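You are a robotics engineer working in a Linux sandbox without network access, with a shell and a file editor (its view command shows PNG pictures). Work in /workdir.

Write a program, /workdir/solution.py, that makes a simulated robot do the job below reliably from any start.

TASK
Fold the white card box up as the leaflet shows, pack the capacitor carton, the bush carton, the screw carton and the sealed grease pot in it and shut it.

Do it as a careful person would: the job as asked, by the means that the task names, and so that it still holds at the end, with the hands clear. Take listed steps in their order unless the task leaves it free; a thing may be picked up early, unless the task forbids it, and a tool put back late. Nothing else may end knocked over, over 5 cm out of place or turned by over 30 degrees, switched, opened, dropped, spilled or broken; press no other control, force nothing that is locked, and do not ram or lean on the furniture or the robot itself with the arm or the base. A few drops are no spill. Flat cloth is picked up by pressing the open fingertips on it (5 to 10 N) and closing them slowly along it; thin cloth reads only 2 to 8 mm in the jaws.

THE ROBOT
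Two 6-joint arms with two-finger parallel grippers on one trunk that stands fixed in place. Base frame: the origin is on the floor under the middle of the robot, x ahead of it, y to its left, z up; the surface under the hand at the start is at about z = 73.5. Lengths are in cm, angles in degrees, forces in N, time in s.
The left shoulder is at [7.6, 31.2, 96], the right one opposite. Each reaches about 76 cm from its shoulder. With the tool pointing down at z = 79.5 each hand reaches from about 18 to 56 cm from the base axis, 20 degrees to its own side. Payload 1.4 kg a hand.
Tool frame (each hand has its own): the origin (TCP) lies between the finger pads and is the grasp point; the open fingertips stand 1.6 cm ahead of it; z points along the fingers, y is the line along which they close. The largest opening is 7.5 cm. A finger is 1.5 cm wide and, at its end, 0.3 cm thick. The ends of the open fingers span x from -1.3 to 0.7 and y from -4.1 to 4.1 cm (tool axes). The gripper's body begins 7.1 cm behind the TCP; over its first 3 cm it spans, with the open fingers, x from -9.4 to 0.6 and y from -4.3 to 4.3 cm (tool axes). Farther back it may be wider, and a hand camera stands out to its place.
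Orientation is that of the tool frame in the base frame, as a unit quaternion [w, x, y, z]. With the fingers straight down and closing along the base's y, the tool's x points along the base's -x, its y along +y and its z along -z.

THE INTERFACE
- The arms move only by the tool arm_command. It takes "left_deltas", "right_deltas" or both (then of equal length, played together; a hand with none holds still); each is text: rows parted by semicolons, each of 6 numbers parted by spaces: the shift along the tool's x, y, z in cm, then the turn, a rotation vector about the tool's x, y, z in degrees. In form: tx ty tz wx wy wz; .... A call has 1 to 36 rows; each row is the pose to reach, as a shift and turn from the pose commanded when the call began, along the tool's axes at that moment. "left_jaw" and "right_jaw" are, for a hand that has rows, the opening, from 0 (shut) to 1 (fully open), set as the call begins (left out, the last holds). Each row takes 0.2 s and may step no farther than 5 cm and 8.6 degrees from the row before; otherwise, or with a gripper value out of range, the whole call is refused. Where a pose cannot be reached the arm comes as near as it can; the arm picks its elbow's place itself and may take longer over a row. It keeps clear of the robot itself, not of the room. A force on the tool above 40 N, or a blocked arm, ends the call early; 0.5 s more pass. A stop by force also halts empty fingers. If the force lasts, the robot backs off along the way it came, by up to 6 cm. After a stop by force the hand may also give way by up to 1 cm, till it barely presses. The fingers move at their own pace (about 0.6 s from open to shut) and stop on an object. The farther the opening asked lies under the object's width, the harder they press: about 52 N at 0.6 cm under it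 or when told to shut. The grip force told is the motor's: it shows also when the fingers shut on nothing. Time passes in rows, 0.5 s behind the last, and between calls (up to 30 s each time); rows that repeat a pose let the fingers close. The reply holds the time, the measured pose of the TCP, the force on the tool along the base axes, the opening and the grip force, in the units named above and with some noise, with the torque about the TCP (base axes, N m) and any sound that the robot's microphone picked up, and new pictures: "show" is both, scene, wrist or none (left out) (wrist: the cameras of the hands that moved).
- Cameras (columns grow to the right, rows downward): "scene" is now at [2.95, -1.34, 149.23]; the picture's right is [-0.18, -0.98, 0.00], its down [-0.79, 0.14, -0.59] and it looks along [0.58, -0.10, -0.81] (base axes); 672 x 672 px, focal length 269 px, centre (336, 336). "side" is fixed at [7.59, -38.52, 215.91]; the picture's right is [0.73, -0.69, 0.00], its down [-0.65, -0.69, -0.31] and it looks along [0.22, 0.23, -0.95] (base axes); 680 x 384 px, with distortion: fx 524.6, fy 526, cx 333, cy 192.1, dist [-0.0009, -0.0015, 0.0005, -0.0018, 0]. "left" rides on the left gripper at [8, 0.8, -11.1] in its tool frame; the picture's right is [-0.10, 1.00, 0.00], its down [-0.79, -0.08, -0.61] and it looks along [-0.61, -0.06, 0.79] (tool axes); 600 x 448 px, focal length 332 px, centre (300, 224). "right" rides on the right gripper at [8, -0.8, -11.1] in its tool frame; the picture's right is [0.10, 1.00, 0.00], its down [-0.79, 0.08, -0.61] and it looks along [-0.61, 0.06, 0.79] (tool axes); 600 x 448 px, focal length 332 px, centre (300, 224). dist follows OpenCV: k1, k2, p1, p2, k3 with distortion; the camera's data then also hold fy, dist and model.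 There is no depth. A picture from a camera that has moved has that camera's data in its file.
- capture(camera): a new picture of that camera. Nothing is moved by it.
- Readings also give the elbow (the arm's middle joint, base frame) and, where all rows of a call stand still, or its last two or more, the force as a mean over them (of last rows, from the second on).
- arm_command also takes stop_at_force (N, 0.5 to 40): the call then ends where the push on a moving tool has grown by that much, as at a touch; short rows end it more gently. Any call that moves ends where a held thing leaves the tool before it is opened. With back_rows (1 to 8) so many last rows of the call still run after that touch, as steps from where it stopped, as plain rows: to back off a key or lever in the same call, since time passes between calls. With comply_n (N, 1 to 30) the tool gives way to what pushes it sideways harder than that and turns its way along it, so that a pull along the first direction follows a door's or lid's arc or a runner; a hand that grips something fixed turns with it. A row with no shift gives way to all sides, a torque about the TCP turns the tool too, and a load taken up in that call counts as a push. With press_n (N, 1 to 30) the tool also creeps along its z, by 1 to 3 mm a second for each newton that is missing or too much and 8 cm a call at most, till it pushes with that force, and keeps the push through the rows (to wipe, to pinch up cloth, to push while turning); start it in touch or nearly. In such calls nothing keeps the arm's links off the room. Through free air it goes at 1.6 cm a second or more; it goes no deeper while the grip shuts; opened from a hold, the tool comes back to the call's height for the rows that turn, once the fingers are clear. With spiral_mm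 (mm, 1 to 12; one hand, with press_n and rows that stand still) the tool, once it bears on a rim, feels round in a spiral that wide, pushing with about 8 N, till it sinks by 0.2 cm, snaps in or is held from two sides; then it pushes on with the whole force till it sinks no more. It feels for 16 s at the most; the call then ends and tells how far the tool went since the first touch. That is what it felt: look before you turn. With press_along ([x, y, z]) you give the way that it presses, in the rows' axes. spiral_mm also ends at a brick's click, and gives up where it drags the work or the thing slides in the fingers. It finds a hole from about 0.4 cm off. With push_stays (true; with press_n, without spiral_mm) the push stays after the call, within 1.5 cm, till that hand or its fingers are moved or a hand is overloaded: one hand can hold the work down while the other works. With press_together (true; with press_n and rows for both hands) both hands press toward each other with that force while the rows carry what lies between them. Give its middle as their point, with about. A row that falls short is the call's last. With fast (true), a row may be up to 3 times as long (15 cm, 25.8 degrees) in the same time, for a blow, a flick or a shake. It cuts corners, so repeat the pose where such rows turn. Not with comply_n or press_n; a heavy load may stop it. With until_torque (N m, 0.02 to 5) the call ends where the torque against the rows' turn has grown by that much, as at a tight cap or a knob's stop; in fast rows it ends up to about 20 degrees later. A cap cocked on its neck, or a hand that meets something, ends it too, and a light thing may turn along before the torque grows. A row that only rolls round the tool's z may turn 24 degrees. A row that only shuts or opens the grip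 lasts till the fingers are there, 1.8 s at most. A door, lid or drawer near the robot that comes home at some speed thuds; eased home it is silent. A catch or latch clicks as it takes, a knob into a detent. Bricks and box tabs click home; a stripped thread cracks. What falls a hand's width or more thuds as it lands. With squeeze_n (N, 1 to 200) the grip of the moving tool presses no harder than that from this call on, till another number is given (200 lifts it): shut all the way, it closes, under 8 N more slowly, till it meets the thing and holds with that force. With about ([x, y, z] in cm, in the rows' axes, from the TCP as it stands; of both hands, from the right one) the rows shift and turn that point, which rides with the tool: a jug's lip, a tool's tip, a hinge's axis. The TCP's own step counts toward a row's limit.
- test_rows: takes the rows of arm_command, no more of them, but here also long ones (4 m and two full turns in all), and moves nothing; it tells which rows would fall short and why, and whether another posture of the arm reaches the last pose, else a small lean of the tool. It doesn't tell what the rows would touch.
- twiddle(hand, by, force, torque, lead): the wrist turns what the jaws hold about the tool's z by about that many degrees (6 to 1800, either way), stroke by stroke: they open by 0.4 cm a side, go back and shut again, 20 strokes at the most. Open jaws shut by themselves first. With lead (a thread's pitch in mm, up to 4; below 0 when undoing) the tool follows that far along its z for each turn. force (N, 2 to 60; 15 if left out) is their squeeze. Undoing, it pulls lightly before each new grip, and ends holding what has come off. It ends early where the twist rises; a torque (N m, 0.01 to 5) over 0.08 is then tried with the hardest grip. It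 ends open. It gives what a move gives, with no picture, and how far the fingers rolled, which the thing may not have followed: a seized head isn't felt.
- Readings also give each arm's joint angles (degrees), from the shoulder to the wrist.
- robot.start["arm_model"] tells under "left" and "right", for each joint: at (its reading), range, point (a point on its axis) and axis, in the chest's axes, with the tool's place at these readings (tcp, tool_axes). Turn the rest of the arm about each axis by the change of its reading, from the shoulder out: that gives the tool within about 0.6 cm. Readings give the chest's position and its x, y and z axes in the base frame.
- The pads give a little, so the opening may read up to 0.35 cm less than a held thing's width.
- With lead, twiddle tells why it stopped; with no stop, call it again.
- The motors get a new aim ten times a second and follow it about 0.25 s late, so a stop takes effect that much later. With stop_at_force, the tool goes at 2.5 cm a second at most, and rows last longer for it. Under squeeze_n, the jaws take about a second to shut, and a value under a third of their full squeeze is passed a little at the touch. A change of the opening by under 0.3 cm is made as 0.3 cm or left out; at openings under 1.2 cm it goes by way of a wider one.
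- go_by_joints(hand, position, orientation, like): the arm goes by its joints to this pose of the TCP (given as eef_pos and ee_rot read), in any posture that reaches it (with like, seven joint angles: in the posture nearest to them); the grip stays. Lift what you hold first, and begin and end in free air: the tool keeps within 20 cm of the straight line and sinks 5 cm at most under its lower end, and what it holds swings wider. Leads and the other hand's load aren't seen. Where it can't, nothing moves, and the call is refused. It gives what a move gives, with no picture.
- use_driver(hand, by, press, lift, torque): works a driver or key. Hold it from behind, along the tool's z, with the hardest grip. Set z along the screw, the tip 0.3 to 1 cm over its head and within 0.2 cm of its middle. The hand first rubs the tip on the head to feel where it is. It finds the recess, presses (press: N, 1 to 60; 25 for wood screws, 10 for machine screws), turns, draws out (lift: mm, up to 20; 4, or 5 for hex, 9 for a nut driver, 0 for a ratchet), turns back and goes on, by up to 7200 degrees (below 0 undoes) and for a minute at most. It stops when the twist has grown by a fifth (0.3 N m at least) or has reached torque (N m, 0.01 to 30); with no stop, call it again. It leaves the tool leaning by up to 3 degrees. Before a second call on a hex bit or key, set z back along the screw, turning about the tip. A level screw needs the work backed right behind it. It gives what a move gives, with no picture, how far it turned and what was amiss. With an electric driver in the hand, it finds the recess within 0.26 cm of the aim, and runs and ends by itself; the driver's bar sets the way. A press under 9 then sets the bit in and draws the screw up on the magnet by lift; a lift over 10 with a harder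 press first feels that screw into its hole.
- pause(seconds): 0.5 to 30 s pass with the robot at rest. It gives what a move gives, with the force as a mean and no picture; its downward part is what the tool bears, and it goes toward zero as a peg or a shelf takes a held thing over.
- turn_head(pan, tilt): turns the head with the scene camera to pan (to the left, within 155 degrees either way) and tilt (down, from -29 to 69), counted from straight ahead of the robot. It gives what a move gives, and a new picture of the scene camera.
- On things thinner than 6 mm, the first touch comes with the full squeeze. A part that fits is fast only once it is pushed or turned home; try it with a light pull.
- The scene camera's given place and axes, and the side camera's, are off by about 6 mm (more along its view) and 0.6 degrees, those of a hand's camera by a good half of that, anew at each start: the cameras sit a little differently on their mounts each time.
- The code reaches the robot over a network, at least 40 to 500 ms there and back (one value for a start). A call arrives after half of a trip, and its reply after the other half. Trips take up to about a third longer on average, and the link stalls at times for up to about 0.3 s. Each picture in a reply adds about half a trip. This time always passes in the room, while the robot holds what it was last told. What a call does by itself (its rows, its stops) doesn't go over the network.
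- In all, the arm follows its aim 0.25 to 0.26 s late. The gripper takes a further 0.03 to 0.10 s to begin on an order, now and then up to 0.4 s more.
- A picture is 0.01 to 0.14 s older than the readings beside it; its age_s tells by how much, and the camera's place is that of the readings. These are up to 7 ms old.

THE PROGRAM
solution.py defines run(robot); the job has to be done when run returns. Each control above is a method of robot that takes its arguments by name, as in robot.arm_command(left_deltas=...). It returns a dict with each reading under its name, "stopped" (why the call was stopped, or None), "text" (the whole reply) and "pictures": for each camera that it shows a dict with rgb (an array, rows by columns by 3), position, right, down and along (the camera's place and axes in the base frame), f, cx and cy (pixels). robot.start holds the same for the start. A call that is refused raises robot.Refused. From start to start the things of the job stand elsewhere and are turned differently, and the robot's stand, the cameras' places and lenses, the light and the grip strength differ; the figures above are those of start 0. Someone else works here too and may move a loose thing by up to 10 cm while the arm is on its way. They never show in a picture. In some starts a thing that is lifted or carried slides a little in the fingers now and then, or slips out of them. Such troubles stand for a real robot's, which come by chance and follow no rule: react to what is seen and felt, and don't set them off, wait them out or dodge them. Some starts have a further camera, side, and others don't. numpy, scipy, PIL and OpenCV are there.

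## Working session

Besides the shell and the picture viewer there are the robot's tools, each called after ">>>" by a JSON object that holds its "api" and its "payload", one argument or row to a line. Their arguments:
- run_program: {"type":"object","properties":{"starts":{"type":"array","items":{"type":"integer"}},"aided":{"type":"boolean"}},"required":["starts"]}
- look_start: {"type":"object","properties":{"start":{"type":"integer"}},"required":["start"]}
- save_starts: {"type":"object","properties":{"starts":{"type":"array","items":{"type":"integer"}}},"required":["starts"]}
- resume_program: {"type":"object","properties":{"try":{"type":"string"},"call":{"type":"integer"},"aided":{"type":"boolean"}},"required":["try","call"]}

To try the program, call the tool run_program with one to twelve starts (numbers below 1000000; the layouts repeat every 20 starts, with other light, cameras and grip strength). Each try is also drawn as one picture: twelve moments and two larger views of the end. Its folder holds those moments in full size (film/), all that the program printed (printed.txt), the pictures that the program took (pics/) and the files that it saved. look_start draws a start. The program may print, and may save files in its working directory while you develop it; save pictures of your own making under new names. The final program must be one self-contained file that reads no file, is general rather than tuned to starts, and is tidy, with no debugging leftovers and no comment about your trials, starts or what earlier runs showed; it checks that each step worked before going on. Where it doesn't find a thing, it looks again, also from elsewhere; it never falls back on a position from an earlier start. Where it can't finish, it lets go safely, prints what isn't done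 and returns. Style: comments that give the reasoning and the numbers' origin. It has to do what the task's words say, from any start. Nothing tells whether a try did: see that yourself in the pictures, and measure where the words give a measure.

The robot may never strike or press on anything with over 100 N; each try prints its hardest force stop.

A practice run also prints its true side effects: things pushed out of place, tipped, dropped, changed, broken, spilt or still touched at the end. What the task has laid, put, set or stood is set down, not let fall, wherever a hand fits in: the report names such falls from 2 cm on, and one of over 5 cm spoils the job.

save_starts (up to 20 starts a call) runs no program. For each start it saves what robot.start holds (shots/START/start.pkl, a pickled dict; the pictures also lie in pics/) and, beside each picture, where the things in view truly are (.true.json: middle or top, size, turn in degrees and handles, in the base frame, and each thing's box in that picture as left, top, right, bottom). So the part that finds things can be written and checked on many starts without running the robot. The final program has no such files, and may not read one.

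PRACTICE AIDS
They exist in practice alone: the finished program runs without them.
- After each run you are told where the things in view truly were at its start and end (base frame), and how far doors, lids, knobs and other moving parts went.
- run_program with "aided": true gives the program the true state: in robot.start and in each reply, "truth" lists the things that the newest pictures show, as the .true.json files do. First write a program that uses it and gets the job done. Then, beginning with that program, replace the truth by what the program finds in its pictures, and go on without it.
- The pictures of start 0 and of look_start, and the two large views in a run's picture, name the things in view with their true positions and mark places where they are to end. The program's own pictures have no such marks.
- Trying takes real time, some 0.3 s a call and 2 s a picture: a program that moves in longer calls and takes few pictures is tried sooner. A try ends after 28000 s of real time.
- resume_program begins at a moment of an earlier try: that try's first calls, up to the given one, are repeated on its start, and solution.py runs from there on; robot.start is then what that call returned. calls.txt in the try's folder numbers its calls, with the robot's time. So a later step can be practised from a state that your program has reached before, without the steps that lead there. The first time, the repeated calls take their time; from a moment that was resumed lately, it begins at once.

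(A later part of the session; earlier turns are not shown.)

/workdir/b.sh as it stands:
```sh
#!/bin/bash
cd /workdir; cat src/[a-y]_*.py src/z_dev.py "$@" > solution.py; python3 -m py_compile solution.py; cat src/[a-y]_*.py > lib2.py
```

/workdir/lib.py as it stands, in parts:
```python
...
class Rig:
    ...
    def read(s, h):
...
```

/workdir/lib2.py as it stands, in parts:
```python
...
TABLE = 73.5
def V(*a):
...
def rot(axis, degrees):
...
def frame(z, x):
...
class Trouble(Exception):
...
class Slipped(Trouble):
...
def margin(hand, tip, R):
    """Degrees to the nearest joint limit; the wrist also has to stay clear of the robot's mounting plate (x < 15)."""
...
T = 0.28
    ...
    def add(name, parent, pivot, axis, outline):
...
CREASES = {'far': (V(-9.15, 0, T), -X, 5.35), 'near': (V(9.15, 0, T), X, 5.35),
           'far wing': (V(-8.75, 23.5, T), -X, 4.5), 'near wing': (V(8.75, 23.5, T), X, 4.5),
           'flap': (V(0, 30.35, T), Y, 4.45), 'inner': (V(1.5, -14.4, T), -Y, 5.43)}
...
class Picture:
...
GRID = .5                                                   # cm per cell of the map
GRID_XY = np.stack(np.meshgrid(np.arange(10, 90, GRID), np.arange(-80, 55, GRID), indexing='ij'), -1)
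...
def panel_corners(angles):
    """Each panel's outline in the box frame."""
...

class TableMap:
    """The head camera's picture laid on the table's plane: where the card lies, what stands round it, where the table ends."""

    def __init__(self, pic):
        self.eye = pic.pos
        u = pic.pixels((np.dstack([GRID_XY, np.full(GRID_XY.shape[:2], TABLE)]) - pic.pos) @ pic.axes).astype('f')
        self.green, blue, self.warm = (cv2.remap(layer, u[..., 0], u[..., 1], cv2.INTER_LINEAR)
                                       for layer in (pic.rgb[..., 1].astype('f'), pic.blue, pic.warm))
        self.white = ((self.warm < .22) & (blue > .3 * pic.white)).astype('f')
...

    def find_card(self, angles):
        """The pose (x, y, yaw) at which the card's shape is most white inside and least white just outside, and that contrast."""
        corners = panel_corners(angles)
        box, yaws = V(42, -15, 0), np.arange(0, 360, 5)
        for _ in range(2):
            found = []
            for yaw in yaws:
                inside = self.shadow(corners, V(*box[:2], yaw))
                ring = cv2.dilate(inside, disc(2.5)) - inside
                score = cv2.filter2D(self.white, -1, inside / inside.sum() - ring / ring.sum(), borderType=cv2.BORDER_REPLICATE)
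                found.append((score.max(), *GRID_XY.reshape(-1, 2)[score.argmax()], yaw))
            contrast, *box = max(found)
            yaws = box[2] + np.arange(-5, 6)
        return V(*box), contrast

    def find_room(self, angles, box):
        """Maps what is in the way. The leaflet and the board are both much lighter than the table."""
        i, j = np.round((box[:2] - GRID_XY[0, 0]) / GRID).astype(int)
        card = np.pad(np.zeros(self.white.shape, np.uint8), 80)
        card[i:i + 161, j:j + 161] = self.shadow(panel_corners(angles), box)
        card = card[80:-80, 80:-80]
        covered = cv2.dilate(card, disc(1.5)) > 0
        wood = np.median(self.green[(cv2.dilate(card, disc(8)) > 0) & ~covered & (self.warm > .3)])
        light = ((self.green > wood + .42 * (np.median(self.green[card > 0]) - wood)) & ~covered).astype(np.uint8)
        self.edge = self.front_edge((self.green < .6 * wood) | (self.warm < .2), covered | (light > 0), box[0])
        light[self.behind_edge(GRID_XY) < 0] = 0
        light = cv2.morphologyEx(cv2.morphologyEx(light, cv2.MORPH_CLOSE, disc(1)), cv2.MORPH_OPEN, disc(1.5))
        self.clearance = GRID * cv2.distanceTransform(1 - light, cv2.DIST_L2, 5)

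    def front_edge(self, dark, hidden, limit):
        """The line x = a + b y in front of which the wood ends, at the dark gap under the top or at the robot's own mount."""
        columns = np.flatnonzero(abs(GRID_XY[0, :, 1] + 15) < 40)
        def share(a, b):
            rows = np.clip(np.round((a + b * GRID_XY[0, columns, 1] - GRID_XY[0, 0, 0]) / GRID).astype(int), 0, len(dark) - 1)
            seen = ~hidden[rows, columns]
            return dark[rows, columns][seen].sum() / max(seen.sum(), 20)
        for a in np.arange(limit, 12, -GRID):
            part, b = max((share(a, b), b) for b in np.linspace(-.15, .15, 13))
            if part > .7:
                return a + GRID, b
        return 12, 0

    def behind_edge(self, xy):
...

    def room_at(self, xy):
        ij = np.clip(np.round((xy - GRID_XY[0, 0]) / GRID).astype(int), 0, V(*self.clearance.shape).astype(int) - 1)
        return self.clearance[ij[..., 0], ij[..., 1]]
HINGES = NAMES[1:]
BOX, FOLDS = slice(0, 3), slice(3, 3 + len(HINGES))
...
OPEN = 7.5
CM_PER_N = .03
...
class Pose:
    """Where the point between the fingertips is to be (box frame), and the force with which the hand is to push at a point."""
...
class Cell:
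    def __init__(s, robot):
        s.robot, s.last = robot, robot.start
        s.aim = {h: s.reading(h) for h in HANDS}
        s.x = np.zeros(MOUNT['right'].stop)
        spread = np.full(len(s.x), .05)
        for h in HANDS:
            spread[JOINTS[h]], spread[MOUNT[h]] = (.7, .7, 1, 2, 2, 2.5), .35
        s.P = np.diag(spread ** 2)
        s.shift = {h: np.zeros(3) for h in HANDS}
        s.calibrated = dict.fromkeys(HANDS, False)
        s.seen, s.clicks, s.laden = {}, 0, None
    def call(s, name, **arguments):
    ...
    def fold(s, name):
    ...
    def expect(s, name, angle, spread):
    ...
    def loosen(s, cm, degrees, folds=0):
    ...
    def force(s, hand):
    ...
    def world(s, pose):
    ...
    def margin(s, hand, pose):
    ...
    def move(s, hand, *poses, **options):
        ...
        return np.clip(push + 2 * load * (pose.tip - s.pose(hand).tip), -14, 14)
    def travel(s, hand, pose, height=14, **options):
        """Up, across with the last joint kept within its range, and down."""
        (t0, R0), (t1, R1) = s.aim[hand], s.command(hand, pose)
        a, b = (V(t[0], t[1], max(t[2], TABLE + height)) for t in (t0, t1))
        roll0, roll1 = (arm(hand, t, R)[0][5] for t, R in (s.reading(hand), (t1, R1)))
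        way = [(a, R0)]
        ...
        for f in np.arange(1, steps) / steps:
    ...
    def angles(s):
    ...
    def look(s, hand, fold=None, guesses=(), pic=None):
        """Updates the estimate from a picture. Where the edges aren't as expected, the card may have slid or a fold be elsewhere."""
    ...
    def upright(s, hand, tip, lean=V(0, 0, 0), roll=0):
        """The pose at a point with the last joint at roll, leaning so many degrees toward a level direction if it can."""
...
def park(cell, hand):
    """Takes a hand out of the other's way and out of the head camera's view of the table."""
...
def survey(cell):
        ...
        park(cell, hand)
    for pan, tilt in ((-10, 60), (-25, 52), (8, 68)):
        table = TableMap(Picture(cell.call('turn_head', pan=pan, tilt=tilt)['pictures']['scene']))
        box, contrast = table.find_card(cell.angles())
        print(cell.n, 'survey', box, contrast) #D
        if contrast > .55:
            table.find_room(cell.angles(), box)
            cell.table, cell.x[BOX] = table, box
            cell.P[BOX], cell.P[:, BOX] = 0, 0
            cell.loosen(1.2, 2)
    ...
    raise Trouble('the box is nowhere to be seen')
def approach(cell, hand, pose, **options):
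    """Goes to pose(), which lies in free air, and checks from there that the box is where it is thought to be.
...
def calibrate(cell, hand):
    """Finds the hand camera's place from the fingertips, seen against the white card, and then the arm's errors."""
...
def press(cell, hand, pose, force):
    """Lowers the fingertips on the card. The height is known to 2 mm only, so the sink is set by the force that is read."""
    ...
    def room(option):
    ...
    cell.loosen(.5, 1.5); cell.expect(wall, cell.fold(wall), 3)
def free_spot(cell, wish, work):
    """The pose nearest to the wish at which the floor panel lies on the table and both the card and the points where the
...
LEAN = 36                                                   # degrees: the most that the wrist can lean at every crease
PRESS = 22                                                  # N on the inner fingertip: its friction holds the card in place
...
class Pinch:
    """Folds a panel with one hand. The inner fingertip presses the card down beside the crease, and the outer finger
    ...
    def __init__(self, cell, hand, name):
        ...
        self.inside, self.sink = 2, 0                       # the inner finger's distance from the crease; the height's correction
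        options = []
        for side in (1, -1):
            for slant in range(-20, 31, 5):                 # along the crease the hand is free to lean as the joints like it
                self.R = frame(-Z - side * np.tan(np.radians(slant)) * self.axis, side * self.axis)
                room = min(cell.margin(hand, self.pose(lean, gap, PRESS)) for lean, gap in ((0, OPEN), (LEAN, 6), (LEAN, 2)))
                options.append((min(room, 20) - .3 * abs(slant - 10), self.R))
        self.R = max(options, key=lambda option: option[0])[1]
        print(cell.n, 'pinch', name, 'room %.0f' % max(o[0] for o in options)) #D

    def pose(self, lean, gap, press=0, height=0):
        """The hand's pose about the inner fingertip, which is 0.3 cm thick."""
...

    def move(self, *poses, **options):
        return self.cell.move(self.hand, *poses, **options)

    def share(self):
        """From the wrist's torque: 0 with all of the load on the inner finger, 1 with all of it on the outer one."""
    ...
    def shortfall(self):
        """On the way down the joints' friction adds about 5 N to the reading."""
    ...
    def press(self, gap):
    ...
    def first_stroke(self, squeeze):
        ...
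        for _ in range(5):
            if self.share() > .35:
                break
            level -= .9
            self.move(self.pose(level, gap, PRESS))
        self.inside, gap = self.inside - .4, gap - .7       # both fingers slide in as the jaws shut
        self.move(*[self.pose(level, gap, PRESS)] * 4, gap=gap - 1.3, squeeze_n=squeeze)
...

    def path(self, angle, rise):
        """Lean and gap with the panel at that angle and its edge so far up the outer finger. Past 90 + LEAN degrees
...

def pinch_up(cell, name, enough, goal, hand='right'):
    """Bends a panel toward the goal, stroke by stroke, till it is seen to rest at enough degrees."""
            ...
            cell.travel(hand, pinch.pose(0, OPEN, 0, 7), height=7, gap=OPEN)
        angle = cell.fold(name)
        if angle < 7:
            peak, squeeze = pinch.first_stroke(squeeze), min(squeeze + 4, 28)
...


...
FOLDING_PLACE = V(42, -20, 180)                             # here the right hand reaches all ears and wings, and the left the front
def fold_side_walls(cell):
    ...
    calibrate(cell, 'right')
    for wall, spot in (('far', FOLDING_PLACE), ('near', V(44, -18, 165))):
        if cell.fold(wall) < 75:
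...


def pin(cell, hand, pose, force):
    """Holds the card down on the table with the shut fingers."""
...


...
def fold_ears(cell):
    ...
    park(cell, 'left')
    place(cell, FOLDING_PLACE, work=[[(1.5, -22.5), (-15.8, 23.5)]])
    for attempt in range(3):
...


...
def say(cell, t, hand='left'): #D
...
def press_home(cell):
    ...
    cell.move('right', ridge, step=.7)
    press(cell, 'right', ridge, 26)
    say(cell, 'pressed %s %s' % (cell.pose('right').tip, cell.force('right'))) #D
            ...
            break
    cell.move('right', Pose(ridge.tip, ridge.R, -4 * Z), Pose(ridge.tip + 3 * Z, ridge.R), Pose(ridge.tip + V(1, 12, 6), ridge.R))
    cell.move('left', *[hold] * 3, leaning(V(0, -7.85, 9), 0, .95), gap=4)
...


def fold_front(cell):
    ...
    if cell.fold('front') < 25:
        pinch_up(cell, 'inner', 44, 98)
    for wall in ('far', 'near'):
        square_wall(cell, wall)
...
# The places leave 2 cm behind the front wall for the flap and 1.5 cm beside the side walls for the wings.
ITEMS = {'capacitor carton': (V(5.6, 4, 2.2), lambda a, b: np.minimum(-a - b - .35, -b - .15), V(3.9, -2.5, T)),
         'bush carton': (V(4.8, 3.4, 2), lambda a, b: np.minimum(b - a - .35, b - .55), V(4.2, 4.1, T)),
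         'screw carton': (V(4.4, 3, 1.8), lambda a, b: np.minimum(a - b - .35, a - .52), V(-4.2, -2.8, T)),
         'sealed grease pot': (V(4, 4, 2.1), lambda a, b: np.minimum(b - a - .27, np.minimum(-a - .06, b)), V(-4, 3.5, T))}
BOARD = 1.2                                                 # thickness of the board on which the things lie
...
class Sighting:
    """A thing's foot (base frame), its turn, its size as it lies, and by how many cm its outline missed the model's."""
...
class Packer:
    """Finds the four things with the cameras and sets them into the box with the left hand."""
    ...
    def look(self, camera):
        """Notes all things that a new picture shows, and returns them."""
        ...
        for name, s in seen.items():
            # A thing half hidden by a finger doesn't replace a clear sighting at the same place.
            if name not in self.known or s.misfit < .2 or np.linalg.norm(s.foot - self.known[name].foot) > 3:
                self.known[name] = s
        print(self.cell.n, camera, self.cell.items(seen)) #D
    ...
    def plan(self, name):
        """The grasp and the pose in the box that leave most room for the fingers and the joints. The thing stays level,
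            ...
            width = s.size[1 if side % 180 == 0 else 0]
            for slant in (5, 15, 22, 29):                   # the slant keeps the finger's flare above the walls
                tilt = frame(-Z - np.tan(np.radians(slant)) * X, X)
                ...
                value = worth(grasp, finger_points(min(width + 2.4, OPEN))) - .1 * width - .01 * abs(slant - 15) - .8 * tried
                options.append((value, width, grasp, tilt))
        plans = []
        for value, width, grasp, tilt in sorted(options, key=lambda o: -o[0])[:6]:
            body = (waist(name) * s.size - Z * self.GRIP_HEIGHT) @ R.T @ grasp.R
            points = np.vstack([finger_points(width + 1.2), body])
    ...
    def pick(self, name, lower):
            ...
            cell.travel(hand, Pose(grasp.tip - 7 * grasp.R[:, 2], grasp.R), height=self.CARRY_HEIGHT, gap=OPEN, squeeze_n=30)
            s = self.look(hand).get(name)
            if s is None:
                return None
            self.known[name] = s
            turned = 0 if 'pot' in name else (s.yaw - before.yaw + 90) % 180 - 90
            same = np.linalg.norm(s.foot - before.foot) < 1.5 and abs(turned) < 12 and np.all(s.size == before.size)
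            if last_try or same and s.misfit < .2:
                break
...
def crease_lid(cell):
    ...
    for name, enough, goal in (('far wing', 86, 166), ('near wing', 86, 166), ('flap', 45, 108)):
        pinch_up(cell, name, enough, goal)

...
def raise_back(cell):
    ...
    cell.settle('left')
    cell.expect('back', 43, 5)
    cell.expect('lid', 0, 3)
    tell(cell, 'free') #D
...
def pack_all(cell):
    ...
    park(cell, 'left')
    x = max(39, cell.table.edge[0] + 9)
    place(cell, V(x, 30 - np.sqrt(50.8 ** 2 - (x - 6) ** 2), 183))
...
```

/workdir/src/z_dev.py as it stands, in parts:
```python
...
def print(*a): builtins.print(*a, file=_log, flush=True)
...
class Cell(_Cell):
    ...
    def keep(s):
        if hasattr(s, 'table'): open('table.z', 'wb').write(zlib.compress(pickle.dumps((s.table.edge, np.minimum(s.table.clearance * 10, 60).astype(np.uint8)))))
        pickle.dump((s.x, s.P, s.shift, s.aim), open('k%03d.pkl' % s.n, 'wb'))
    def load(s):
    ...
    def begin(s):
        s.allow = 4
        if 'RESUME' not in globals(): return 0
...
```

View /workdir/tmp/a.png

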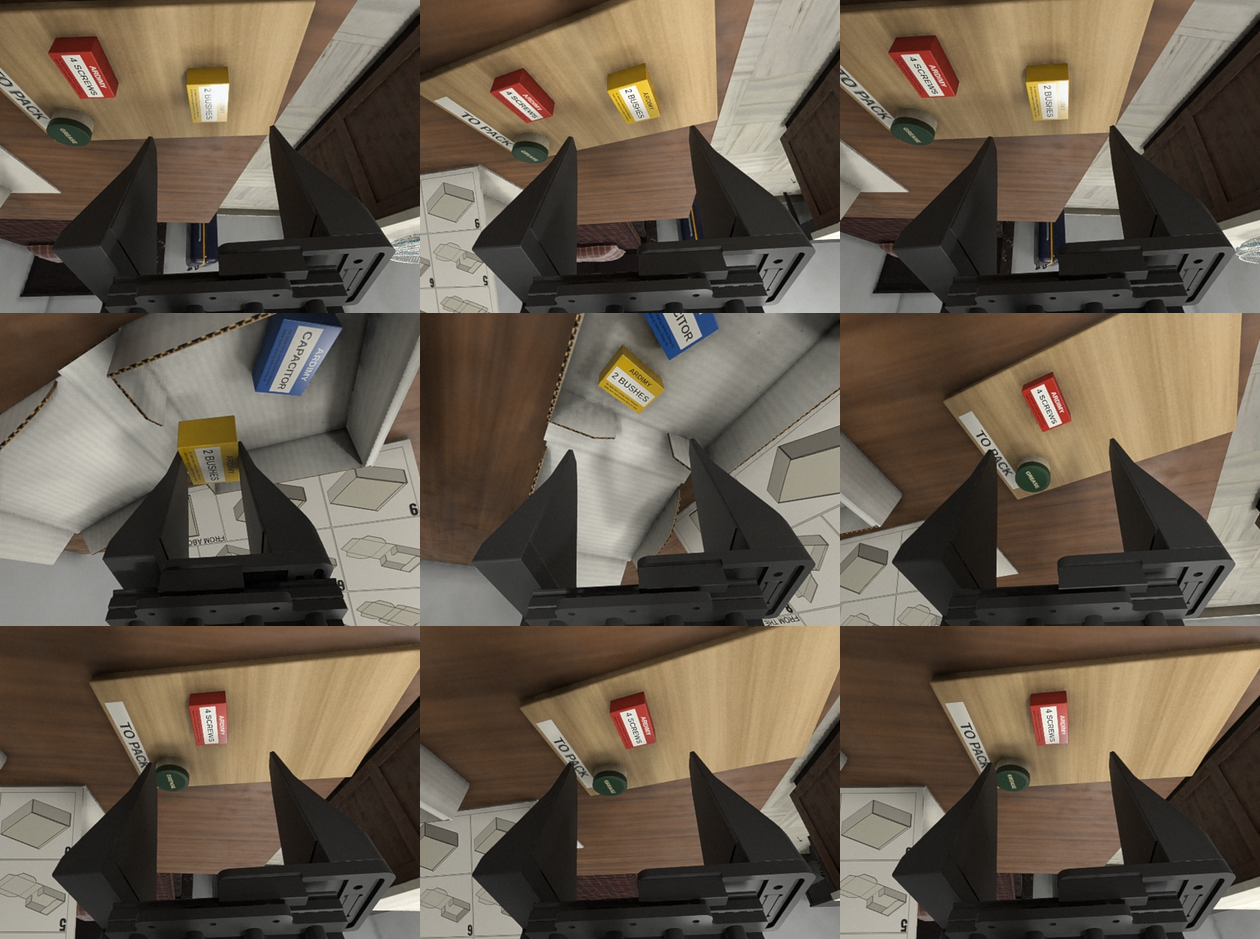

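```bash
cd /workdir; cp -r src tmp/src_083; python3 - <<'E'
import re
def sub(f, a, b, n=1):
    s=open('src/'+f).read(); assert s.count(a)>=1, (f,a); open('src/'+f,'w').write(s.replace(a,b) if n==0 else s.replace(a,b,n))

# table edge: one number
s=open('src/d_wroom.py').read()
i=s.index("    def front_edge"); j=s.index("    def room_at")
s=s[:i]+'''    def front_edge(self, dark, hidden, limit):
        """The x at which the wood ends, at the dark gap under the top or at the robot's own mount. The robot stands square
        to the table. The camera also sees the top's front face, which looks like up to 2 cm more of it."""
        columns = abs(GRID_XY[0, :, 1] + 15) < 40
        for row in range(int((limit - GRID_XY[0, 0, 0]) / GRID), 0, -1):
            seen = columns & ~hidden[row]
            if dark[row, seen].sum() > .6 * max(seen.sum(), 20):
                return GRID_XY[row, 0, 0] + 2
        return GRID_XY[0, 0, 0]

'''+s[j:]
s=s.replace("light[self.behind_edge(GRID_XY) < 0] = 0","light[GRID_XY[..., 0] < self.edge - 1] = 0")
s=s.replace('''    def find_card(self, angles):''','''    def find_card(self, angles, yaws):''').replace("box, yaws = V(42, -15, 0), np.arange(0, 360, 5)","box = V(42, -15, 0)")
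open('src/d_wroom.py','w').write(s)

sub('f_place.py', "box, contrast = table.find_card(cell.angles())", "box, contrast = table.find_card(cell.angles(), cell.x[2] + np.arange(-80, 81, 5) if cell.table else np.arange(0, 360, 5))")
sub('e_cell.py', "s.seen, s.clicks, s.laden = {}, 0, None", "s.seen, s.clicks, s.laden, s.table = {}, 0, None, None")
sub('z_dev.py', "if hasattr(s, 'table'):", "if s.table:")
sub('z_dev.py', "s.allow = 4", "s.allow = 15")
sub('f_place.py', "print(cell.n, 'survey', box, contrast) #D\n        if contrast > .55:\n            table.find_room(cell.angles(), box)\n", "print(cell.n, 'survey', box, contrast) #D\n        if contrast > .55:\n            table.find_room(cell.angles(), box)\n            print('  edge', table.edge) #D\n")

# travel over raised panels
sub('e_cell.py', "        a, b = (V(t[0], t[1], max(t[2], TABLE + height)) for t in (t0, t1))\n", "        height = max(height, s.skyline(t0, t1))\n        a, b = (V(t[0], t[1], max(t[2], TABLE + height)) for t in (t0, t1))\n")
sub('e_cell.py', "    def travel(s, hand", '''    def skyline(s, start, end):
        """How high the fingertips have to be to pass over the card. The open hand is 10 cm wide there and wider above."""
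        origin, B = s.box()
        points = card_points(s.angles()) @ B.T + origin
        aside = np.linalg.norm((points - np.linspace(start, end, 20)[:, None])[..., :2], axis=2).min(0)
        return (1.15 * (points[:, 2] - TABLE) + .6 - .8 * np.maximum(aside - 5, 0)).max()
    def travel(s, hand''')
sub('d_wroom.py', "class TableMap:", '''def card_points(angles):
    """The corners of all panels and the middles of their sides, in the box frame."""
    return np.vstack([part for corners in panel_corners(angles) for part in (corners, (corners + np.roll(corners, 1, 0)) / 2)])


class TableMap:''')

s=open('src/f_place.py').read()
i=s.index("def free_spot"); 
s=s[:i]+'''def free_spot(cell, wish, work, borne):
    """The pose nearest to the wish at which the card and the points where the fingers will work are 2 cm clear of the board
    and the leaflet, and at which the table bears the floor panel and the points where they will press."""
    points = np.vstack([card_points(cell.angles())[:, :2], *work])
    borne = np.vstack([(6.5, -5), (6.5, 5), *borne])
    xy = np.stack(np.meshgrid(np.arange(-12, 8, .5), np.arange(-10, 8, .5)), -1).reshape(-1, 2)
    spots = []
    for turned in range(-15, 16, 3) if is_standing(cell) else [0]:
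        B = rot(Z, wish[2] + turned)[:2, :2]
        at = wish[:2] + xy[:, None]
        cramped = np.maximum(2 - cell.table.room_at(at + points @ B.T), 0)
        overhang = np.maximum(cell.table.edge - (at + borne @ B.T)[..., 0].min(1), 0)
        cost = (xy ** 2) @ (1, .5) + (turned / 3) ** 2 + 20 * cramped.max(1) + 10 * (cramped == 2).sum(1) + 30 * overhang ** 2
        spots.append((cost.min(), *(wish + (*xy[cost.argmin()], turned))))
    return V(*min(spots)[1:])
def is_standing(cell):
    return max(cell.fold('far'), cell.fold('near')) > 55
def place(cell, wish, work=(), borne=(), slack=1):
    """Brings the card to where the arms can do the next steps."""
    for attempt in range(3):
        if not is_standing(cell):
            wish = V(*wish[:2], cell.x[2])
        goal = free_spot(cell, wish, work, borne)
        goal[2] = cell.x[2] + (goal[2] - cell.x[2] + 180) % 360 - 180
        print(cell.n, 'place', goal, 'off', goal - cell.x[BOX]) #D
        if np.all(abs(goal - cell.x[BOX]) < V(1, 1.5, 3) * (slack + attempt)):
            return
        (carry if is_standing(cell) else drag)(cell, goal)
        approach(cell, 'right', lambda: cell.upright('right', V(4, 2, 12)), height=10, gap=OPEN)
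'''
open('src/f_place.py','w').write(s)

# pinch
sub('g_pinch.py', '''        self.R = max(options, key=lambda option: option[0])[1]
''', '''        self.R = max(options, key=lambda option: option[0])[1]
''')
sub('g_pinch.py', '''                room = min(cell.margin(hand, self.pose(lean, gap, PRESS)) for lean, gap in ((0, OPEN), (LEAN, 6), (LEAN, 2)))
                options.append((min(room, 20) - .3 * abs(slant - 10), self.R))
''', '''                options.append((min(self.room(), 20) - .3 * abs(slant - 10), self.R))
''')
sub('g_pinch.py', '''    def pose(self, lean, gap, press=0, height=0):''', '''    def room(self):
        return min(self.cell.margin(self.hand, self.pose(lean, gap, PRESS)) for lean, gap in ((0, OPEN), (LEAN, 6), (LEAN, 2)))

    def has_drifted(self):
        """Each stroke shifts the card by up to 1 cm, which may take the crease out of reach or off the table."""
        return self.room() < 4 or self.cell.world(Pose(self.crease, self.R))[0][0] < self.cell.table.edge

    def pose(self, lean, gap, press=0, height=0):''')
sub('g_pinch.py', '''        return self.cell.move(self.hand, *poses, **options)
''', '''        done = self.cell.move(self.hand, *poses, **options)
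        if 'force' in (self.cell.last['stopped'] or ''):
            self.sink -= 10 * CM_PER_N
        return done
''')
sub('g_pinch.py', '''            if self.share() > .35:
                break
            level -= .9
            self.move(self.pose(level, gap, PRESS))
''', '''            if self.share() > .35 or self.shortfall() < -7:
                break
            level -= .9
            self.move(self.pose(level, gap, PRESS))
        print(self.cell.n, 'level %.1f share %.2f short %.0f sink %.2f' % (level, self.share(), self.shortfall(), self.sink)) #D
        self.sink += min(self.shortfall() + 3, 0) * CM_PER_N
''')
s=open('src/g_pinch.py').read()
i=s.index("def pinch_up"); j=s.index("        angle = cell.fold(name)\n        if angle < 7")
s=s[:i]+'''def pinch_up(cell, name, enough, goal, spot, hand='right'):
    """Bends a panel toward the goal, stroke by stroke, till it is seen to rest at enough degrees."""
    crease, out, length = CREASES[name]
    outside = [(crease + out * (length + 2) + np.cross(out, Z) * aside)[:2] for aside in (-4, 0, 4)]
    pinch, squeeze = None, 20
    for stroke in range(12):
        if cell.fold(name) >= enough:
            return
        if pinch is None or pinch.has_drifted():
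            place(cell, spot, outside, [(crease + 2 * out)[:2]], slack=1 if pinch else 1.5)
            pinch = Pinch(cell, hand, name)
            approach(cell, hand, lambda: pinch.pose(0, OPEN, 0, 7), height=9, gap=OPEN)
        else:
            cell.travel(hand, pinch.pose(0, OPEN, 0, 7), height=7, gap=OPEN)
'''+s[j:]
open('src/g_pinch.py','w').write(s)

s=open('src/h_ears.py').read()
i=s.index("    for wall, spot in (("); j=s.index("def pin(")
s=s[:i]+'''    if not cell.calibrated['left'] and not is_standing(cell):   # the flat card gives the fingertips a white ground
        place(cell, FOLDING_PLACE)
        park(cell, 'right')
        calibrate(cell, 'left')
        park(cell, 'left')
    for wall, spot in (('far', FOLDING_PLACE), ('near', V(44, -18, 165))):
        if cell.fold(wall) < 75:
            pinch_up(cell, wall, 82, 162, spot)


'''+s[j:]
s=s.replace("work=[[(1.5, -22.5), (-15.8, 23.5)]]","[(1.5, -22.5)]")
open('src/h_ears.py','w').write(s)

sub('i_front.py', "        pinch_up(cell, 'inner', 44, 98)\n", "        pinch_up(cell, 'inner', 44, 98, FOLDING_PLACE)\n    place(cell, FOLDING_PLACE - (1, -1, 0), slack=1.5)\n")
s=open('src/i_front.py').read()
i=s.index("    press(cell, 'right', ridge, 26)"); j=s.index("    cell.move('right', Pose(ridge.tip, ridge.R, -4 * Z)")
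s=s[:i]+'''    for attempt in range(8):
        cell.move('left', *[hold] * 4, gap=0, squeeze_n=(10, 14, 8, 20)[attempt % 4])
        ridge = press(cell, 'right', ridge, min(27 + 2 * attempt, 32))
        say(cell, 'pressed %d %s %s' % (cell.clicks, cell.pose('right').tip, cell.force('right').round())) #D
        cell.move('left', *[hold] * 4, gap=1.3, squeeze_n=30)
        say(cell, 'eased %d' % cell.clicks) #D
        if cell.clicks >= 2:
            break
'''+s[j:]
open('src/i_front.py','w').write(s)

sub('k_lid.py', "pinch_up(cell, name, enough, goal)", "pinch_up(cell, name, enough, goal, FOLDING_PLACE)")
sub('k_lid.py', "    cell.expect('back', 43, 5)\n", "    cell.expect('back', 29, 5)\n")
sub('m_run.py', "x = max(39, cell.table.edge[0] + 9)", "x = max(39, cell.table.edge + 7)")

# packing
sub('j_pack.py', '''ITEMS = {'capacitor carton': (V(5.6, 4, 2.2), lambda a, b: np.minimum(-a - b - .35, -b - .15), V(3.9, -2.5, T)),''', '''ITEMS = {'capacitor carton': (V(5.6, 4, 2.2), lambda a, b: np.minimum(-a - b - .35, -b - .15), V(3.9, -2.5, T)),''')
sub('j_pack.py', "V(-4, 3.5, T))}", "V(-3.2, 3.2, T))}")
sub('j_pack.py', "for slant in (5, 15, 22, 29):   ", "for slant in (5, 15, 22, 29, 36):")
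sub('j_pack.py', "options.append((value, width, grasp, tilt))\n        plans = []\n        for value, width, grasp, tilt in sorted(options, key=lambda o: -o[0])[:6]:\n",
 "options.setdefault(slant, []).append((value, width, grasp, tilt))\n        plans = []\n        for value, width, grasp, tilt in [o for some in options.values() for o in sorted(some, key=lambda o: -o[0])[:2]]:\n")
sub('j_pack.py', "        options = []\n        for side", "        options = {}\n        for side")
sub('j_pack.py', '''            s = self.look(hand).get(name)
            if s is None:
                return None
            self.known[name] = s
''', '''            if name not in self.look(hand):
                return None
            s = self.known[name]
''')
sub('j_pack.py', "            if last_try or same and s.misfit < .2:", "            if last_try or same and s.misfit < .3:")
sub('j_pack.py', '''            # A thing half hidden by a finger doesn't replace a clear sighting at the same place.
            if name not in self.known or s.misfit < .2 or np.linalg.norm(s.foot - self.known[name].foot) > 3:
''', '''            # A thing half hidden by a finger or by glare doesn't replace a clearer sighting at the same place.
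            old = self.known.get(name)
            if not old or s.misfit < max(old.misfit, .2) or np.linalg.norm(s.foot - old.foot) > 1 + 2 * s.misfit:
''')
E
./b.sh; cat > tmp/t2.py <<'E'
exec(open('/workdir/lib2.py').read())
import pickle,time
np.set_printoptions(precision=1,suppress=True,linewidth=200)
for k in range(20):
    st=pickle.load(open('/workdir/shots/%d/start.pkl'%k,'rb'))
    t=TableMap(Picture(st['pictures']['scene'])); ang=dict.fromkeys(HINGES,0.)
    box,c=t.find_card(ang,np.arange(0,360,5)); t.find_room(ang,box); print(k,box,'%.2f'%c,t.edge,end=' | ')
E
python3 tmp/t2.py; cat tmp/sv.py | head -30
```

```text
0 [ 89.5  -3.  266. ] 0.56 74.5 | 1 [ 38. -16. 173.] 0.77 24.5 | 2 [ 47.  -19.5 192. ] 0.56 28.5 | 3 [ 36. -12. 180.] 0.68 21.0 | 4 [ 32. -14. 181.] 0.71 33.5 | 5 [ 41. -18. 189.] 0.65 28.0 | 6 [ 47. -28. 189.] 0.65 28.5 | 7 [ 45. -10. 192.] 0.54 25.0 | 8 [ 41.5 -17.  181. ] 0.63 29.5 | 9 [ 40.  -25.5 218. ] 0.76 24.5 | 10 [ 37.5 -18.5 187. ] 0.87 21.0 | 11 [ 35.  -17.5 193. ] 0.63 21.0 | 12 [ 75.5 -52.5  22. ] 0.54 77.0 | 13 [ 34.   -2.5 198. ] 0.58 36.0 | 14 [ 32.5  -8.  173. ] 0.56 34.5 | 15 [ 50. -47.   6.] 0.54 52.0 | 16 [ 45. -27. 216.] 0.54 47.0 | 17 [ 34.5  -7.5 174. ] 0.66 21.5 | 18 [ 68.5 -35.5  76. ] 0.42 70.5 | 19 [ 50.  -22.5 183. ] 0.69 32.5 | import sys,time; sys.path.append('/workdir')
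import dev, glob
exec(open('/workdir/lib2.py').read())
def show(path,name,true=None,angles=None):
    c=dev.load(path); pic=Picture(c); angles=angles or dict.fromkeys(HINGES,0)
    t0=time.time(); m=TableMap(pic); box,con=m.find_card(angles); m.find_room(angles,box)
    print(name,box.round(1),round(con,2),'' if true is None else (box-true+V(0,0,180)).round(1)%V(999,999,360)-V(0,0,180) if 0 else np.round([*(box-true)[:2],(box[2]-true[2]+180)%360-180],1),np.round(m.edge,2),round(time.time()-t0,1))
    t=dev.top(c,2,X=(9.5,89.5),Y=(-80.5,54.5)).copy(); ob=(m.clearance==0)[::-1,::-1]; t[ob]=t[ob]//2+np.uint8([120,0,0]); t[(abs(m.behind_edge(GRID_XY))<.3)[::-1,::-1]]=(0,255,0)
    for p in panel_corners(angles):
        q=p@rot(Z,box[2]).T+V(*box[:2],0); cv2.polylines(t,[np.c_[(54.5-q[:,1])*2,(89.5-q[:,0])*2].round().astype(np.int32)],True,(0,200,255))
    cv2.putText(t,name,(5,18),0,.6,(0,255,255),2); return t
if __name__=='__main__':
    ims=[]
    for f in sys.argv[1:]:
        if f.isdigit():
            T_=dev.truth(int(f))['white card box']; ims.append(show(glob.glob(f'/workdir/shots/{f}/pics/*scene.png')[0],f,V(*T_['centre'][:2],T_['yaw'])))
        else:
            k=f.split('start')[1].split('/')[0]; T_=dev.truth(int(k)%20)['white card box']; ims.append(show(f,k,V(*T_['centre'][:2],T_['yaw'])))
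    dev.sheet(ims,'/workdir/tmp/a.png',cols=5)
```

```bash
cd /workdir; cat > tmp/t2.py <<'E'
exec(open('/workdir/lib2.py').read())
import sys; sys.path.append('/workdir')
import pickle,time,glob,dev
np.set_printoptions(precision=1,suppress=True,linewidth=200)
done=set()
for d in sorted(glob.glob('/workdir/runs/0[5-9]*'),reverse=True):
    k=int(d.split('start')[1]); fs=sorted(glob.glob(d+'/pics/00[1-5]_scene.png'))
    if not fs or k in done: continue
    done.add(k)
    t=TableMap(Picture(dev.load(fs[0]))); ang=dict.fromkeys(HINGES,0.)
    box,c=t.find_card(ang,np.arange(0,360,5)); t.find_room(ang,box); print(k,k%20,box,'%.2f'%c,t.edge,end=' | ')
E
python3 tmp/t2.py
```

```text
57 17 [ 33.5  -7.5 175. ] 0.82 20.0 | 55 15 [ 50. -10. 182.] 0.86 29.5 | 52 12 [ 25.5 -14.5 175. ] 0.59 20.5 | 49 9 [ 39. -24. 218.] 0.96 23.5 | 46 6 [ 47.  -27.5 188. ] 0.89 29.0 | 43 3 [ 36.5 -12.5 180. ] 0.96 21.0 | 41 1 [ 37.  -16.5 172. ] 0.96 24.0 | 40 0 [ 51.5 -21.5 150. ] 0.92 32.0 | 38 18 [ 48.5 -24.  218. ] 0.86 32.5 | 37 17 [ 34.5  -6.5 174. ] 0.79 21.5 | 33 13 [ 33.5  -4.  199. ] 0.79 20.5 | 32 12 [ 25.5 -16.  175. ] 0.59 20.0 | 29 9 [ 41.5 -24.  218. ] 0.92 25.5 | 27 7 [ 45.  -11.5 192. ] 0.96 28.0 | 24 4 [ 32. -15. 182.] 0.85 20.5 | 20 0 [ 51. -22. 151.] 0.91 32.5 | 
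```

```bash
cd /workdir; python3 - <<'E'
def sub(f, a, b, n=1):
    s=open('src/'+f).read(); assert s.count(a)>=1, (f,a); open('src/'+f,'w').write(s.replace(a,b,n))
sub('d_wroom.py', "return GRID_XY[row, 0, 0] + 2", "return GRID_XY[row, 0, 0] + 3")
sub('d_wroom.py', "up to 2 cm more of it", "up to 3 cm more of it")
sub('d_wroom.py', "self.edge - 1] = 0", "self.edge - 2] = 0")
s=open('src/f_place.py').read()
i=s.index("    for pan, tilt in"); j=s.index("def approach")
s=s[:i]+'''    yaws = cell.x[2] + np.arange(-80, 81, 5) if cell.table else np.arange(0, 360, 5)
    views = []
    for pan, tilt in ((-10, 60), (-25, 52), (8, 68)):
        table = TableMap(Picture(cell.call('turn_head', pan=pan, tilt=tilt)['pictures']['scene']))
        views.append((*table.find_card(cell.angles(), yaws), table))
        if views[-1][1] > .7:
            break
    box, contrast, table = max(views, key=lambda view: view[1])
    if contrast < .45:
        raise Trouble('the box is nowhere to be seen')
    table.find_room(cell.angles(), box)
    print(cell.n, 'survey', box, contrast, 'edge', table.edge) #D
    cell.table, cell.x[BOX] = table, box
    cell.P[BOX], cell.P[:, BOX] = 0, 0
    cell.loosen(1.2, 2)
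'''+s[j:]
open('src/f_place.py','w').write(s)
sub('m_run.py', "cell.table.edge + 7", "cell.table.edge + 6.5")
E
./b.sh; cat > tmp/t3.py <<'E'
exec(open('/workdir/lib2.py').read())
import pickle,time
np.set_printoptions(precision=1,suppress=True,linewidth=200)
class R: start=pickle.load(open('/workdir/shots/3/start.pkl','rb'))
c=Cell(R); c.x[BOX]=(39,-8.6,183); p=Packer(c); c.n=0
for n,f in zip(ITEMS,((50,12),(42,14),(50,22),(42,24))): p.known[n]=Sighting(V(*f,TABLE+BOARD),20,ITEMS[n][0],.05)
for box in ((39,-8.6,183),(40,-9.5,183),(41,-8,183)):
  c.x[BOX]=box
  for n,f in zip(ITEMS,((50,12),(42,14),(50,22),(42,24))): p.known[n]=Sighting(V(*f,TABLE+BOARD),20,ITEMS[n][0],.05)
  for n in ITEMS:
    t=time.time(); w,g,d=p.plan(n); p.known[n]=Sighting(c.world(Pose(V(*d.tip[:2],T),d.R))[0],np.degrees(np.arctan2(*(c.world(d)[1]@g.R.T@c.box()[1].T@rot(Z,20))[[1,0],0])),ITEMS[n][0],.1); print(time.time()-t)
E
python3 tmp/t3.py
```

```text
   plan 3.40 w4.0 slant 15 [ 3.9 -2.5]
0.3224184513092041
   plan 3.01 w3.4 slant 22 [4.2 4.1]
0.33175086975097656
   plan 3.50 w3.0 slant 15 [-4.2 -2.8]
0.33559703826904297
   plan 3.33 w4.0 slant 22 [-3.2  3.2]
0.3542482852935791
   plan 3.40 w4.0 slant 15 [ 3.9 -2.5]
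0.31686925888061523
   plan 3.01 w3.4 slant 22 [4.2 4.1]
0.29195332527160645
   plan 3.50 w3.0 slant 15 [-4.2 -2.8]
0.28532886505126953
   plan 3.33 w4.0 slant 22 [-3.2  3.2]
0.29032063484191895
   plan 3.40 w4.0 slant 15 [ 3.9 -2.5]
0.2969057559967041
   plan 3.01 w3.4 slant 22 [4.2 4.1]
0.3125793933868408
   plan 3.50 w3.0 slant 15 [-4.2 -2.8]
0.305661678314209
   plan 3.33 w4.0 slant 22 [-3.2  3.2]
0.3347737789154053
```

>>> {"api": "run_program", "payload": {
  "starts": [40,41,42,46,47,48,49,53,55,56,58,59],
  "aided": true
}}

```text
start 40: the program ran to its end; ended at 1291 s after 662 calls; force stops 1, the hardest at 40 N; side effects: none; picture: runs/084_start40/film.png
truly, at the start (base frame, cm): white card box middle [50.9, -21.1, 73.6], turned 151.0 degrees; capacitor carton middle [58.8, 26.7, 75.8], turned -54.0 degrees; white card box inside top [50.8, -21.2, 73.8], turned 151.0 degrees; bush carton middle [58.0, 17.5, 75.7], turned -54.0 degrees; screw carton middle [49.8, 20.3, 75.6], turned -54.0 degrees; sealed grease pot middle [49.8, 11.7, 75.7], turned -54.0 degrees; white card box right side middle [40.6, -15.3, 73.6], turned to 0.0 degrees (shut 90.0, open 0.0); white card box right back ear middle [35.1, -25.1, 73.6], turned to 0.0 degrees (shut 90.0, open 0.0); white card box right front ear middle [46.1, -5.5, 73.6], turned to -0.0 degrees (shut 90.0, open 0.0); white card box right lid wing middle [30.5, -35.4, 73.6], turned to 0.0 degrees (shut 90.0, open 0.0); white card box back wall middle [45.3, -30.9, 73.6], turned to -0.0 degrees (shut 90.0, open 0.0); white card box front wall middle [56.4, -11.2, 73.6], turned to -0.0 degrees (shut 90.0, open 0.0); white card box wall top middle [57.9, -8.6, 73.6], turned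 to -0.0 degrees (shut 90.0, open 0.0); white card box inner wall middle [59.3, -6.0, 73.6], turned to -0.0 degrees (shut 90.0, open 0.0); white card box lid middle [40.1, -40.4, 73.6], turned to -0.0 degrees (shut 90.0, open 0.0); white card box left side middle [61.2, -26.9, 73.6], turned to -0.0 degrees (shut 90.0, open 0.0)
truly, at the end (base frame, cm): white card box middle [39.7, -9.2, 73.6], turned -178.0 degrees; capacitor carton middle [36.4, -6.6, 74.9], turned -28.0 degrees; white card box inside top [39.7, -9.4, 73.8], turned -178.0 degrees; bush carton middle [36.2, -13.5, 74.8], turned -14.0 degrees; screw carton middle [43.9, -6.5, 74.7], turned -89.0 degrees; sealed grease pot middle [43.2, -12.8, 74.9], turned -77.0 degrees; white card box right back ear middle [33.6, -17.8, 76.3], turned to 89.6 degrees (shut 90.0, open 0.0); white card box back wall middle [39.9, -18.0, 76.3], turned to 87.5 degrees (shut 90.0, open 0.0); white card box left back ear middle [46.1, -17.4, 76.3], turned to 89.5 degrees (shut 90.0, open 0.0); white card box right lid wing middle [31.1, -9.8, 77.1], turned to 93.0 degrees (shut 90.0, open 0.0)
truly, parts that move: white card box right side turns from 90 (shut) to 0 (open) degrees: 0 at the start, 0 to 140.9 on the way, 89.1 at the end; white card box right back ear turns from 90 (shut) to 0 (open) degrees: 0 at the start, -12.8 to 166.8 on the way, 89.6 at the end; white card box right front ear turns from 90 (shut) to 0 (open) degrees: -0 at the start, -12.8 to 171.9 on the way, 89.6 at the end; white card box right lid wing turns from 90 (shut) to 0 (open) degrees: 0 at the start, 0 to 167.1 on the way, 93 at the end; white card box back wall turns from 90 (shut) to 0 (open) degrees: -0 at the start, -1.8 to 90.5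 on the way, 87.5 at the end; white card box front wall turns from 90 (shut) to 0 (open) degrees: -0 at the start, -0.1 to 90.6 on the way, 89.6 at the end; white card box wall top turns from 90 (shut) to 0 (open) degrees: -0 at the start, -0.1 to 80.9 on the way, 76.7 at the end; white card box inner wall turns from 90 (shut) to 0 (open) degrees: -0 at the start, -0 to 138.5 on the way, 102.4 at the end

start 41: the program ran to its end; ended at 1051 s after 611 calls; force stops 0; side effects: none; picture: runs/084_start41/film.png
truly, at the start (base frame, cm): white card box middle [37.6, -16.0, 73.6], turned 172.0 degrees; capacitor carton middle [46.7, 17.5, 75.8], turned -127.0 degrees; white card box inside top [37.5, -16.1, 73.8], turned 172.0 degrees; bush carton middle [37.7, 15.5, 75.7], turned -127.0 degrees; screw carton middle [38.0, 24.1, 75.6], turned -127.0 degrees; sealed grease pot middle [29.8, 21.5, 75.7], turned -127.0 degrees; white card box right front ear middle [27.4, -3.2, 73.6], turned to -0.0 degrees (shut 90.0, open 0.0); white card box right side middle [25.9, -14.3, 73.6], turned to -0.0 degrees (shut 90.0, open 0.0); white card box front wall middle [39.1, -4.8, 73.6], turned to -0.0 degrees (shut 90.0, open 0.0); spares board middle [38.6, 19.2, 74.1], turned -127.0 degrees; white card box wall top middle [39.6, -1.8, 73.6], turned to -0.0 degrees (shut 90.0, open 0.0); white card box inner wall middle [40.0, 1.1, 73.6], turned to -0.0 degrees (shut 90.0, open 0.0); white card box right back ear middle [24.3, -25.5, 73.6], turned to 0.0 degrees (shut 90.0, open 0.0); white card box back wall middle [36.0, -27.2, 73.6], turned to -0.0 degrees (shut 90.0, open 0.0); white card box left front ear middle [50.8, -6.5, 73.6],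 turned to -0.0 degrees (shut 90.0, open 0.0); white card box left side middle [49.3, -17.6, 73.6], turned to 0.0 degrees (shut 90.0, open 0.0)
truly, at the end (base frame, cm): white card box middle [39.8, -7.0, 73.6], turned -174.0 degrees; capacitor carton middle [36.1, -5.2, 74.9], turned 156.0 degrees; white card box inside top [39.8, -7.2, 73.8], turned -174.0 degrees; bush carton middle [36.2, -11.7, 74.8], turned 171.0 degrees; screw carton middle [44.0, -3.6, 74.7], turned 96.0 degrees; white card box right back ear middle [34.4, -16.0, 76.3], turned to 89.6 degrees (shut 90.0, open 0.0); white card box back wall middle [40.6, -15.8, 76.3], turned to 87.5 degrees (shut 90.0, open 0.0); spares board middle [38.6, 19.2, 74.1], turned -127.0 degrees; white card box left back ear middle [46.8, -14.7, 76.3], turned to 89.6 degrees (shut 90.0, open 0.0); white card box right lid wing middle [31.1, -8.2, 77.1], turned to 89.7 degrees (shut 90.0, open 0.0)
truly, parts that move: white card box right front ear turns from 90 (shut) to 0 (open) degrees: -0 at the start, -12.8 to 164.2 on the way, 89.6 at the end; white card box right side turns from 90 (shut) to 0 (open) degrees: -0 at the start, -0 to 142.7 on the way, 89.1 at the end; white card box front wall turns from 90 (shut) to 0 (open) degrees: -0 at the start, -0.7 to 90.6 on the way, 89.6 at the end; white card box wall top turns from 90 (shut) to 0 (open) degrees: -0 at the start, -1.3 to 80.4 on the way, 76.5 at the end; white card box inner wall turns from 90 (shut) to 0 (open) degrees: -0 at the start, -0.1 to 125.4 on the way, 102.5 at the end; white card box right back ear turns from 90 (shut) to 0 (open) degrees: 0 at the start, -13 to 169 on the way, 89.6 at the end; white card box back wall turns from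 90 (shut) to 0 (open) degrees: -0 at the start, -0.5 to 90.5 on the way, 87.5 at the end; white card box left front ear turns from 90 (shut) to 0 (open) degrees: -0 at the start, -22.5 to 165.5 on the way, 89.6 at the end

start 42: the program ran to its end; ended at 1211 s after 610 calls; force stops 1, the hardest at 40 N; side effects: none; picture: runs/084_start42/film.png
truly, at the start (base frame, cm): white card box middle [47.4, -18.6, 73.6], turned -168.0 degrees; capacitor carton middle [50.1, 13.9, 75.8], turned 177.0 degrees; white card box inside top [47.4, -18.8, 73.8], turned -168.0 degrees; bush carton middle [43.4, 20.2, 75.7], turned 177.0 degrees; screw carton middle [50.6, 24.9, 75.6], turned 177.0 degrees; sealed grease pot middle [43.9, 30.2, 75.7], turned 177.0 degrees; white card box right front ear middle [33.5, -10.0, 73.6], turned to -0.0 degrees (shut 90.0, open 0.0); white card box right side middle [35.8, -21.0, 73.6], turned to 0.0 degrees (shut 90.0, open 0.0); white card box front wall middle [45.0, -7.5, 73.6], turned to -0.0 degrees (shut 90.0, open 0.0); white card box wall top middle [44.4, -4.6, 73.6], turned to -0.0 degrees (shut 90.0, open 0.0); white card box inner wall middle [43.8, -1.7, 73.6], turned to -0.0 degrees (shut 90.0, open 0.0); white card box right back ear middle [38.2, -32.1, 73.6], turned to 0.0 degrees (shut 90.0, open 0.0); white card box back wall middle [49.7, -29.7, 73.6], turned to -0.0 degrees (shut 90.0, open 0.0); white card box left front ear middle [56.6, -5.2, 73.6], turned to -0.0 degrees (shut 90.0, open 0.0); white card box left side middle [58.9, -16.2, 73.6], turned to 0.0 degrees (shut 90.0, open 0.0); white card box right lid wing middle [41.5, -42.8, 73.6], turned to 0.0 degrees (shut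 90.0, open 0.0)
truly, at the end (base frame, cm): white card box middle [39.0, -8.5, 73.6], turned -178.0 degrees; capacitor carton middle [35.1, -6.0, 74.9], turned 152.0 degrees; bush carton middle [35.3, -13.0, 74.8], turned 167.0 degrees; screw carton middle [43.0, -5.8, 74.7], turned 92.0 degrees; sealed grease pot middle [42.3, -12.2, 74.9], turned 132.0 degrees; white card box right back ear middle [33.1, -17.1, 76.3], turned to 89.6 degrees (shut 90.0, open 0.0); white card box back wall middle [39.4, -17.3, 76.3], turned to 87.6 degrees (shut 90.0, open 0.0); spares board middle [47.0, 21.6, 74.1], turned 177.0 degrees; white card box left back ear middle [45.6, -16.6, 76.3], turned to 89.6 degrees (shut 90.0, open 0.0); white card box right lid wing middle [30.4, -9.2, 77.0], turned to 90.6 degrees (shut 90.0, open 0.0); white card box lid middle [39.1, -9.2, 79.1], turned to 91.4 degrees (shut 90.0, open 0.0)
truly, parts that move: white card box right front ear turns from 90 (shut) to 0 (open) degrees: -0 at the start, -22.6 to 165.7 on the way, 89.6 at the end; white card box right side turns from 90 (shut) to 0 (open) degrees: 0 at the start, 0 to 146.5 on the way, 89.2 at the end; white card box front wall turns from 90 (shut) to 0 (open) degrees: -0 at the start, -0.1 to 90.6 on the way, 89.6 at the end; white card box wall top turns from 90 (shut) to 0 (open) degrees: -0 at the start, -1 to 81.6 on the way, 78.1 at the end; white card box inner wall turns from 90 (shut) to 0 (open) degrees: -0 at the start, -0 to 126.4 on the way, 101 at the end; white card box right back ear turns from 90 (shut) to 0 (open) degrees: 0 at the start, -22.7 to 169.4 on the way, 89.6 at the end; white card box back wall turns from 90 (shut) to 0 (open) degrees: -0 at the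 start, -1 to 90.5 on the way, 87.6 at the end; white card box left front ear turns from 90 (shut) to 0 (open) degrees: -0 at the start, -30.5 to 164.5 on the way, 89.6 at the end

start 46: the program ran to its end; ended at 1085 s after 636 calls; force stops 0; side effects: none; picture: runs/084_start46/film.png
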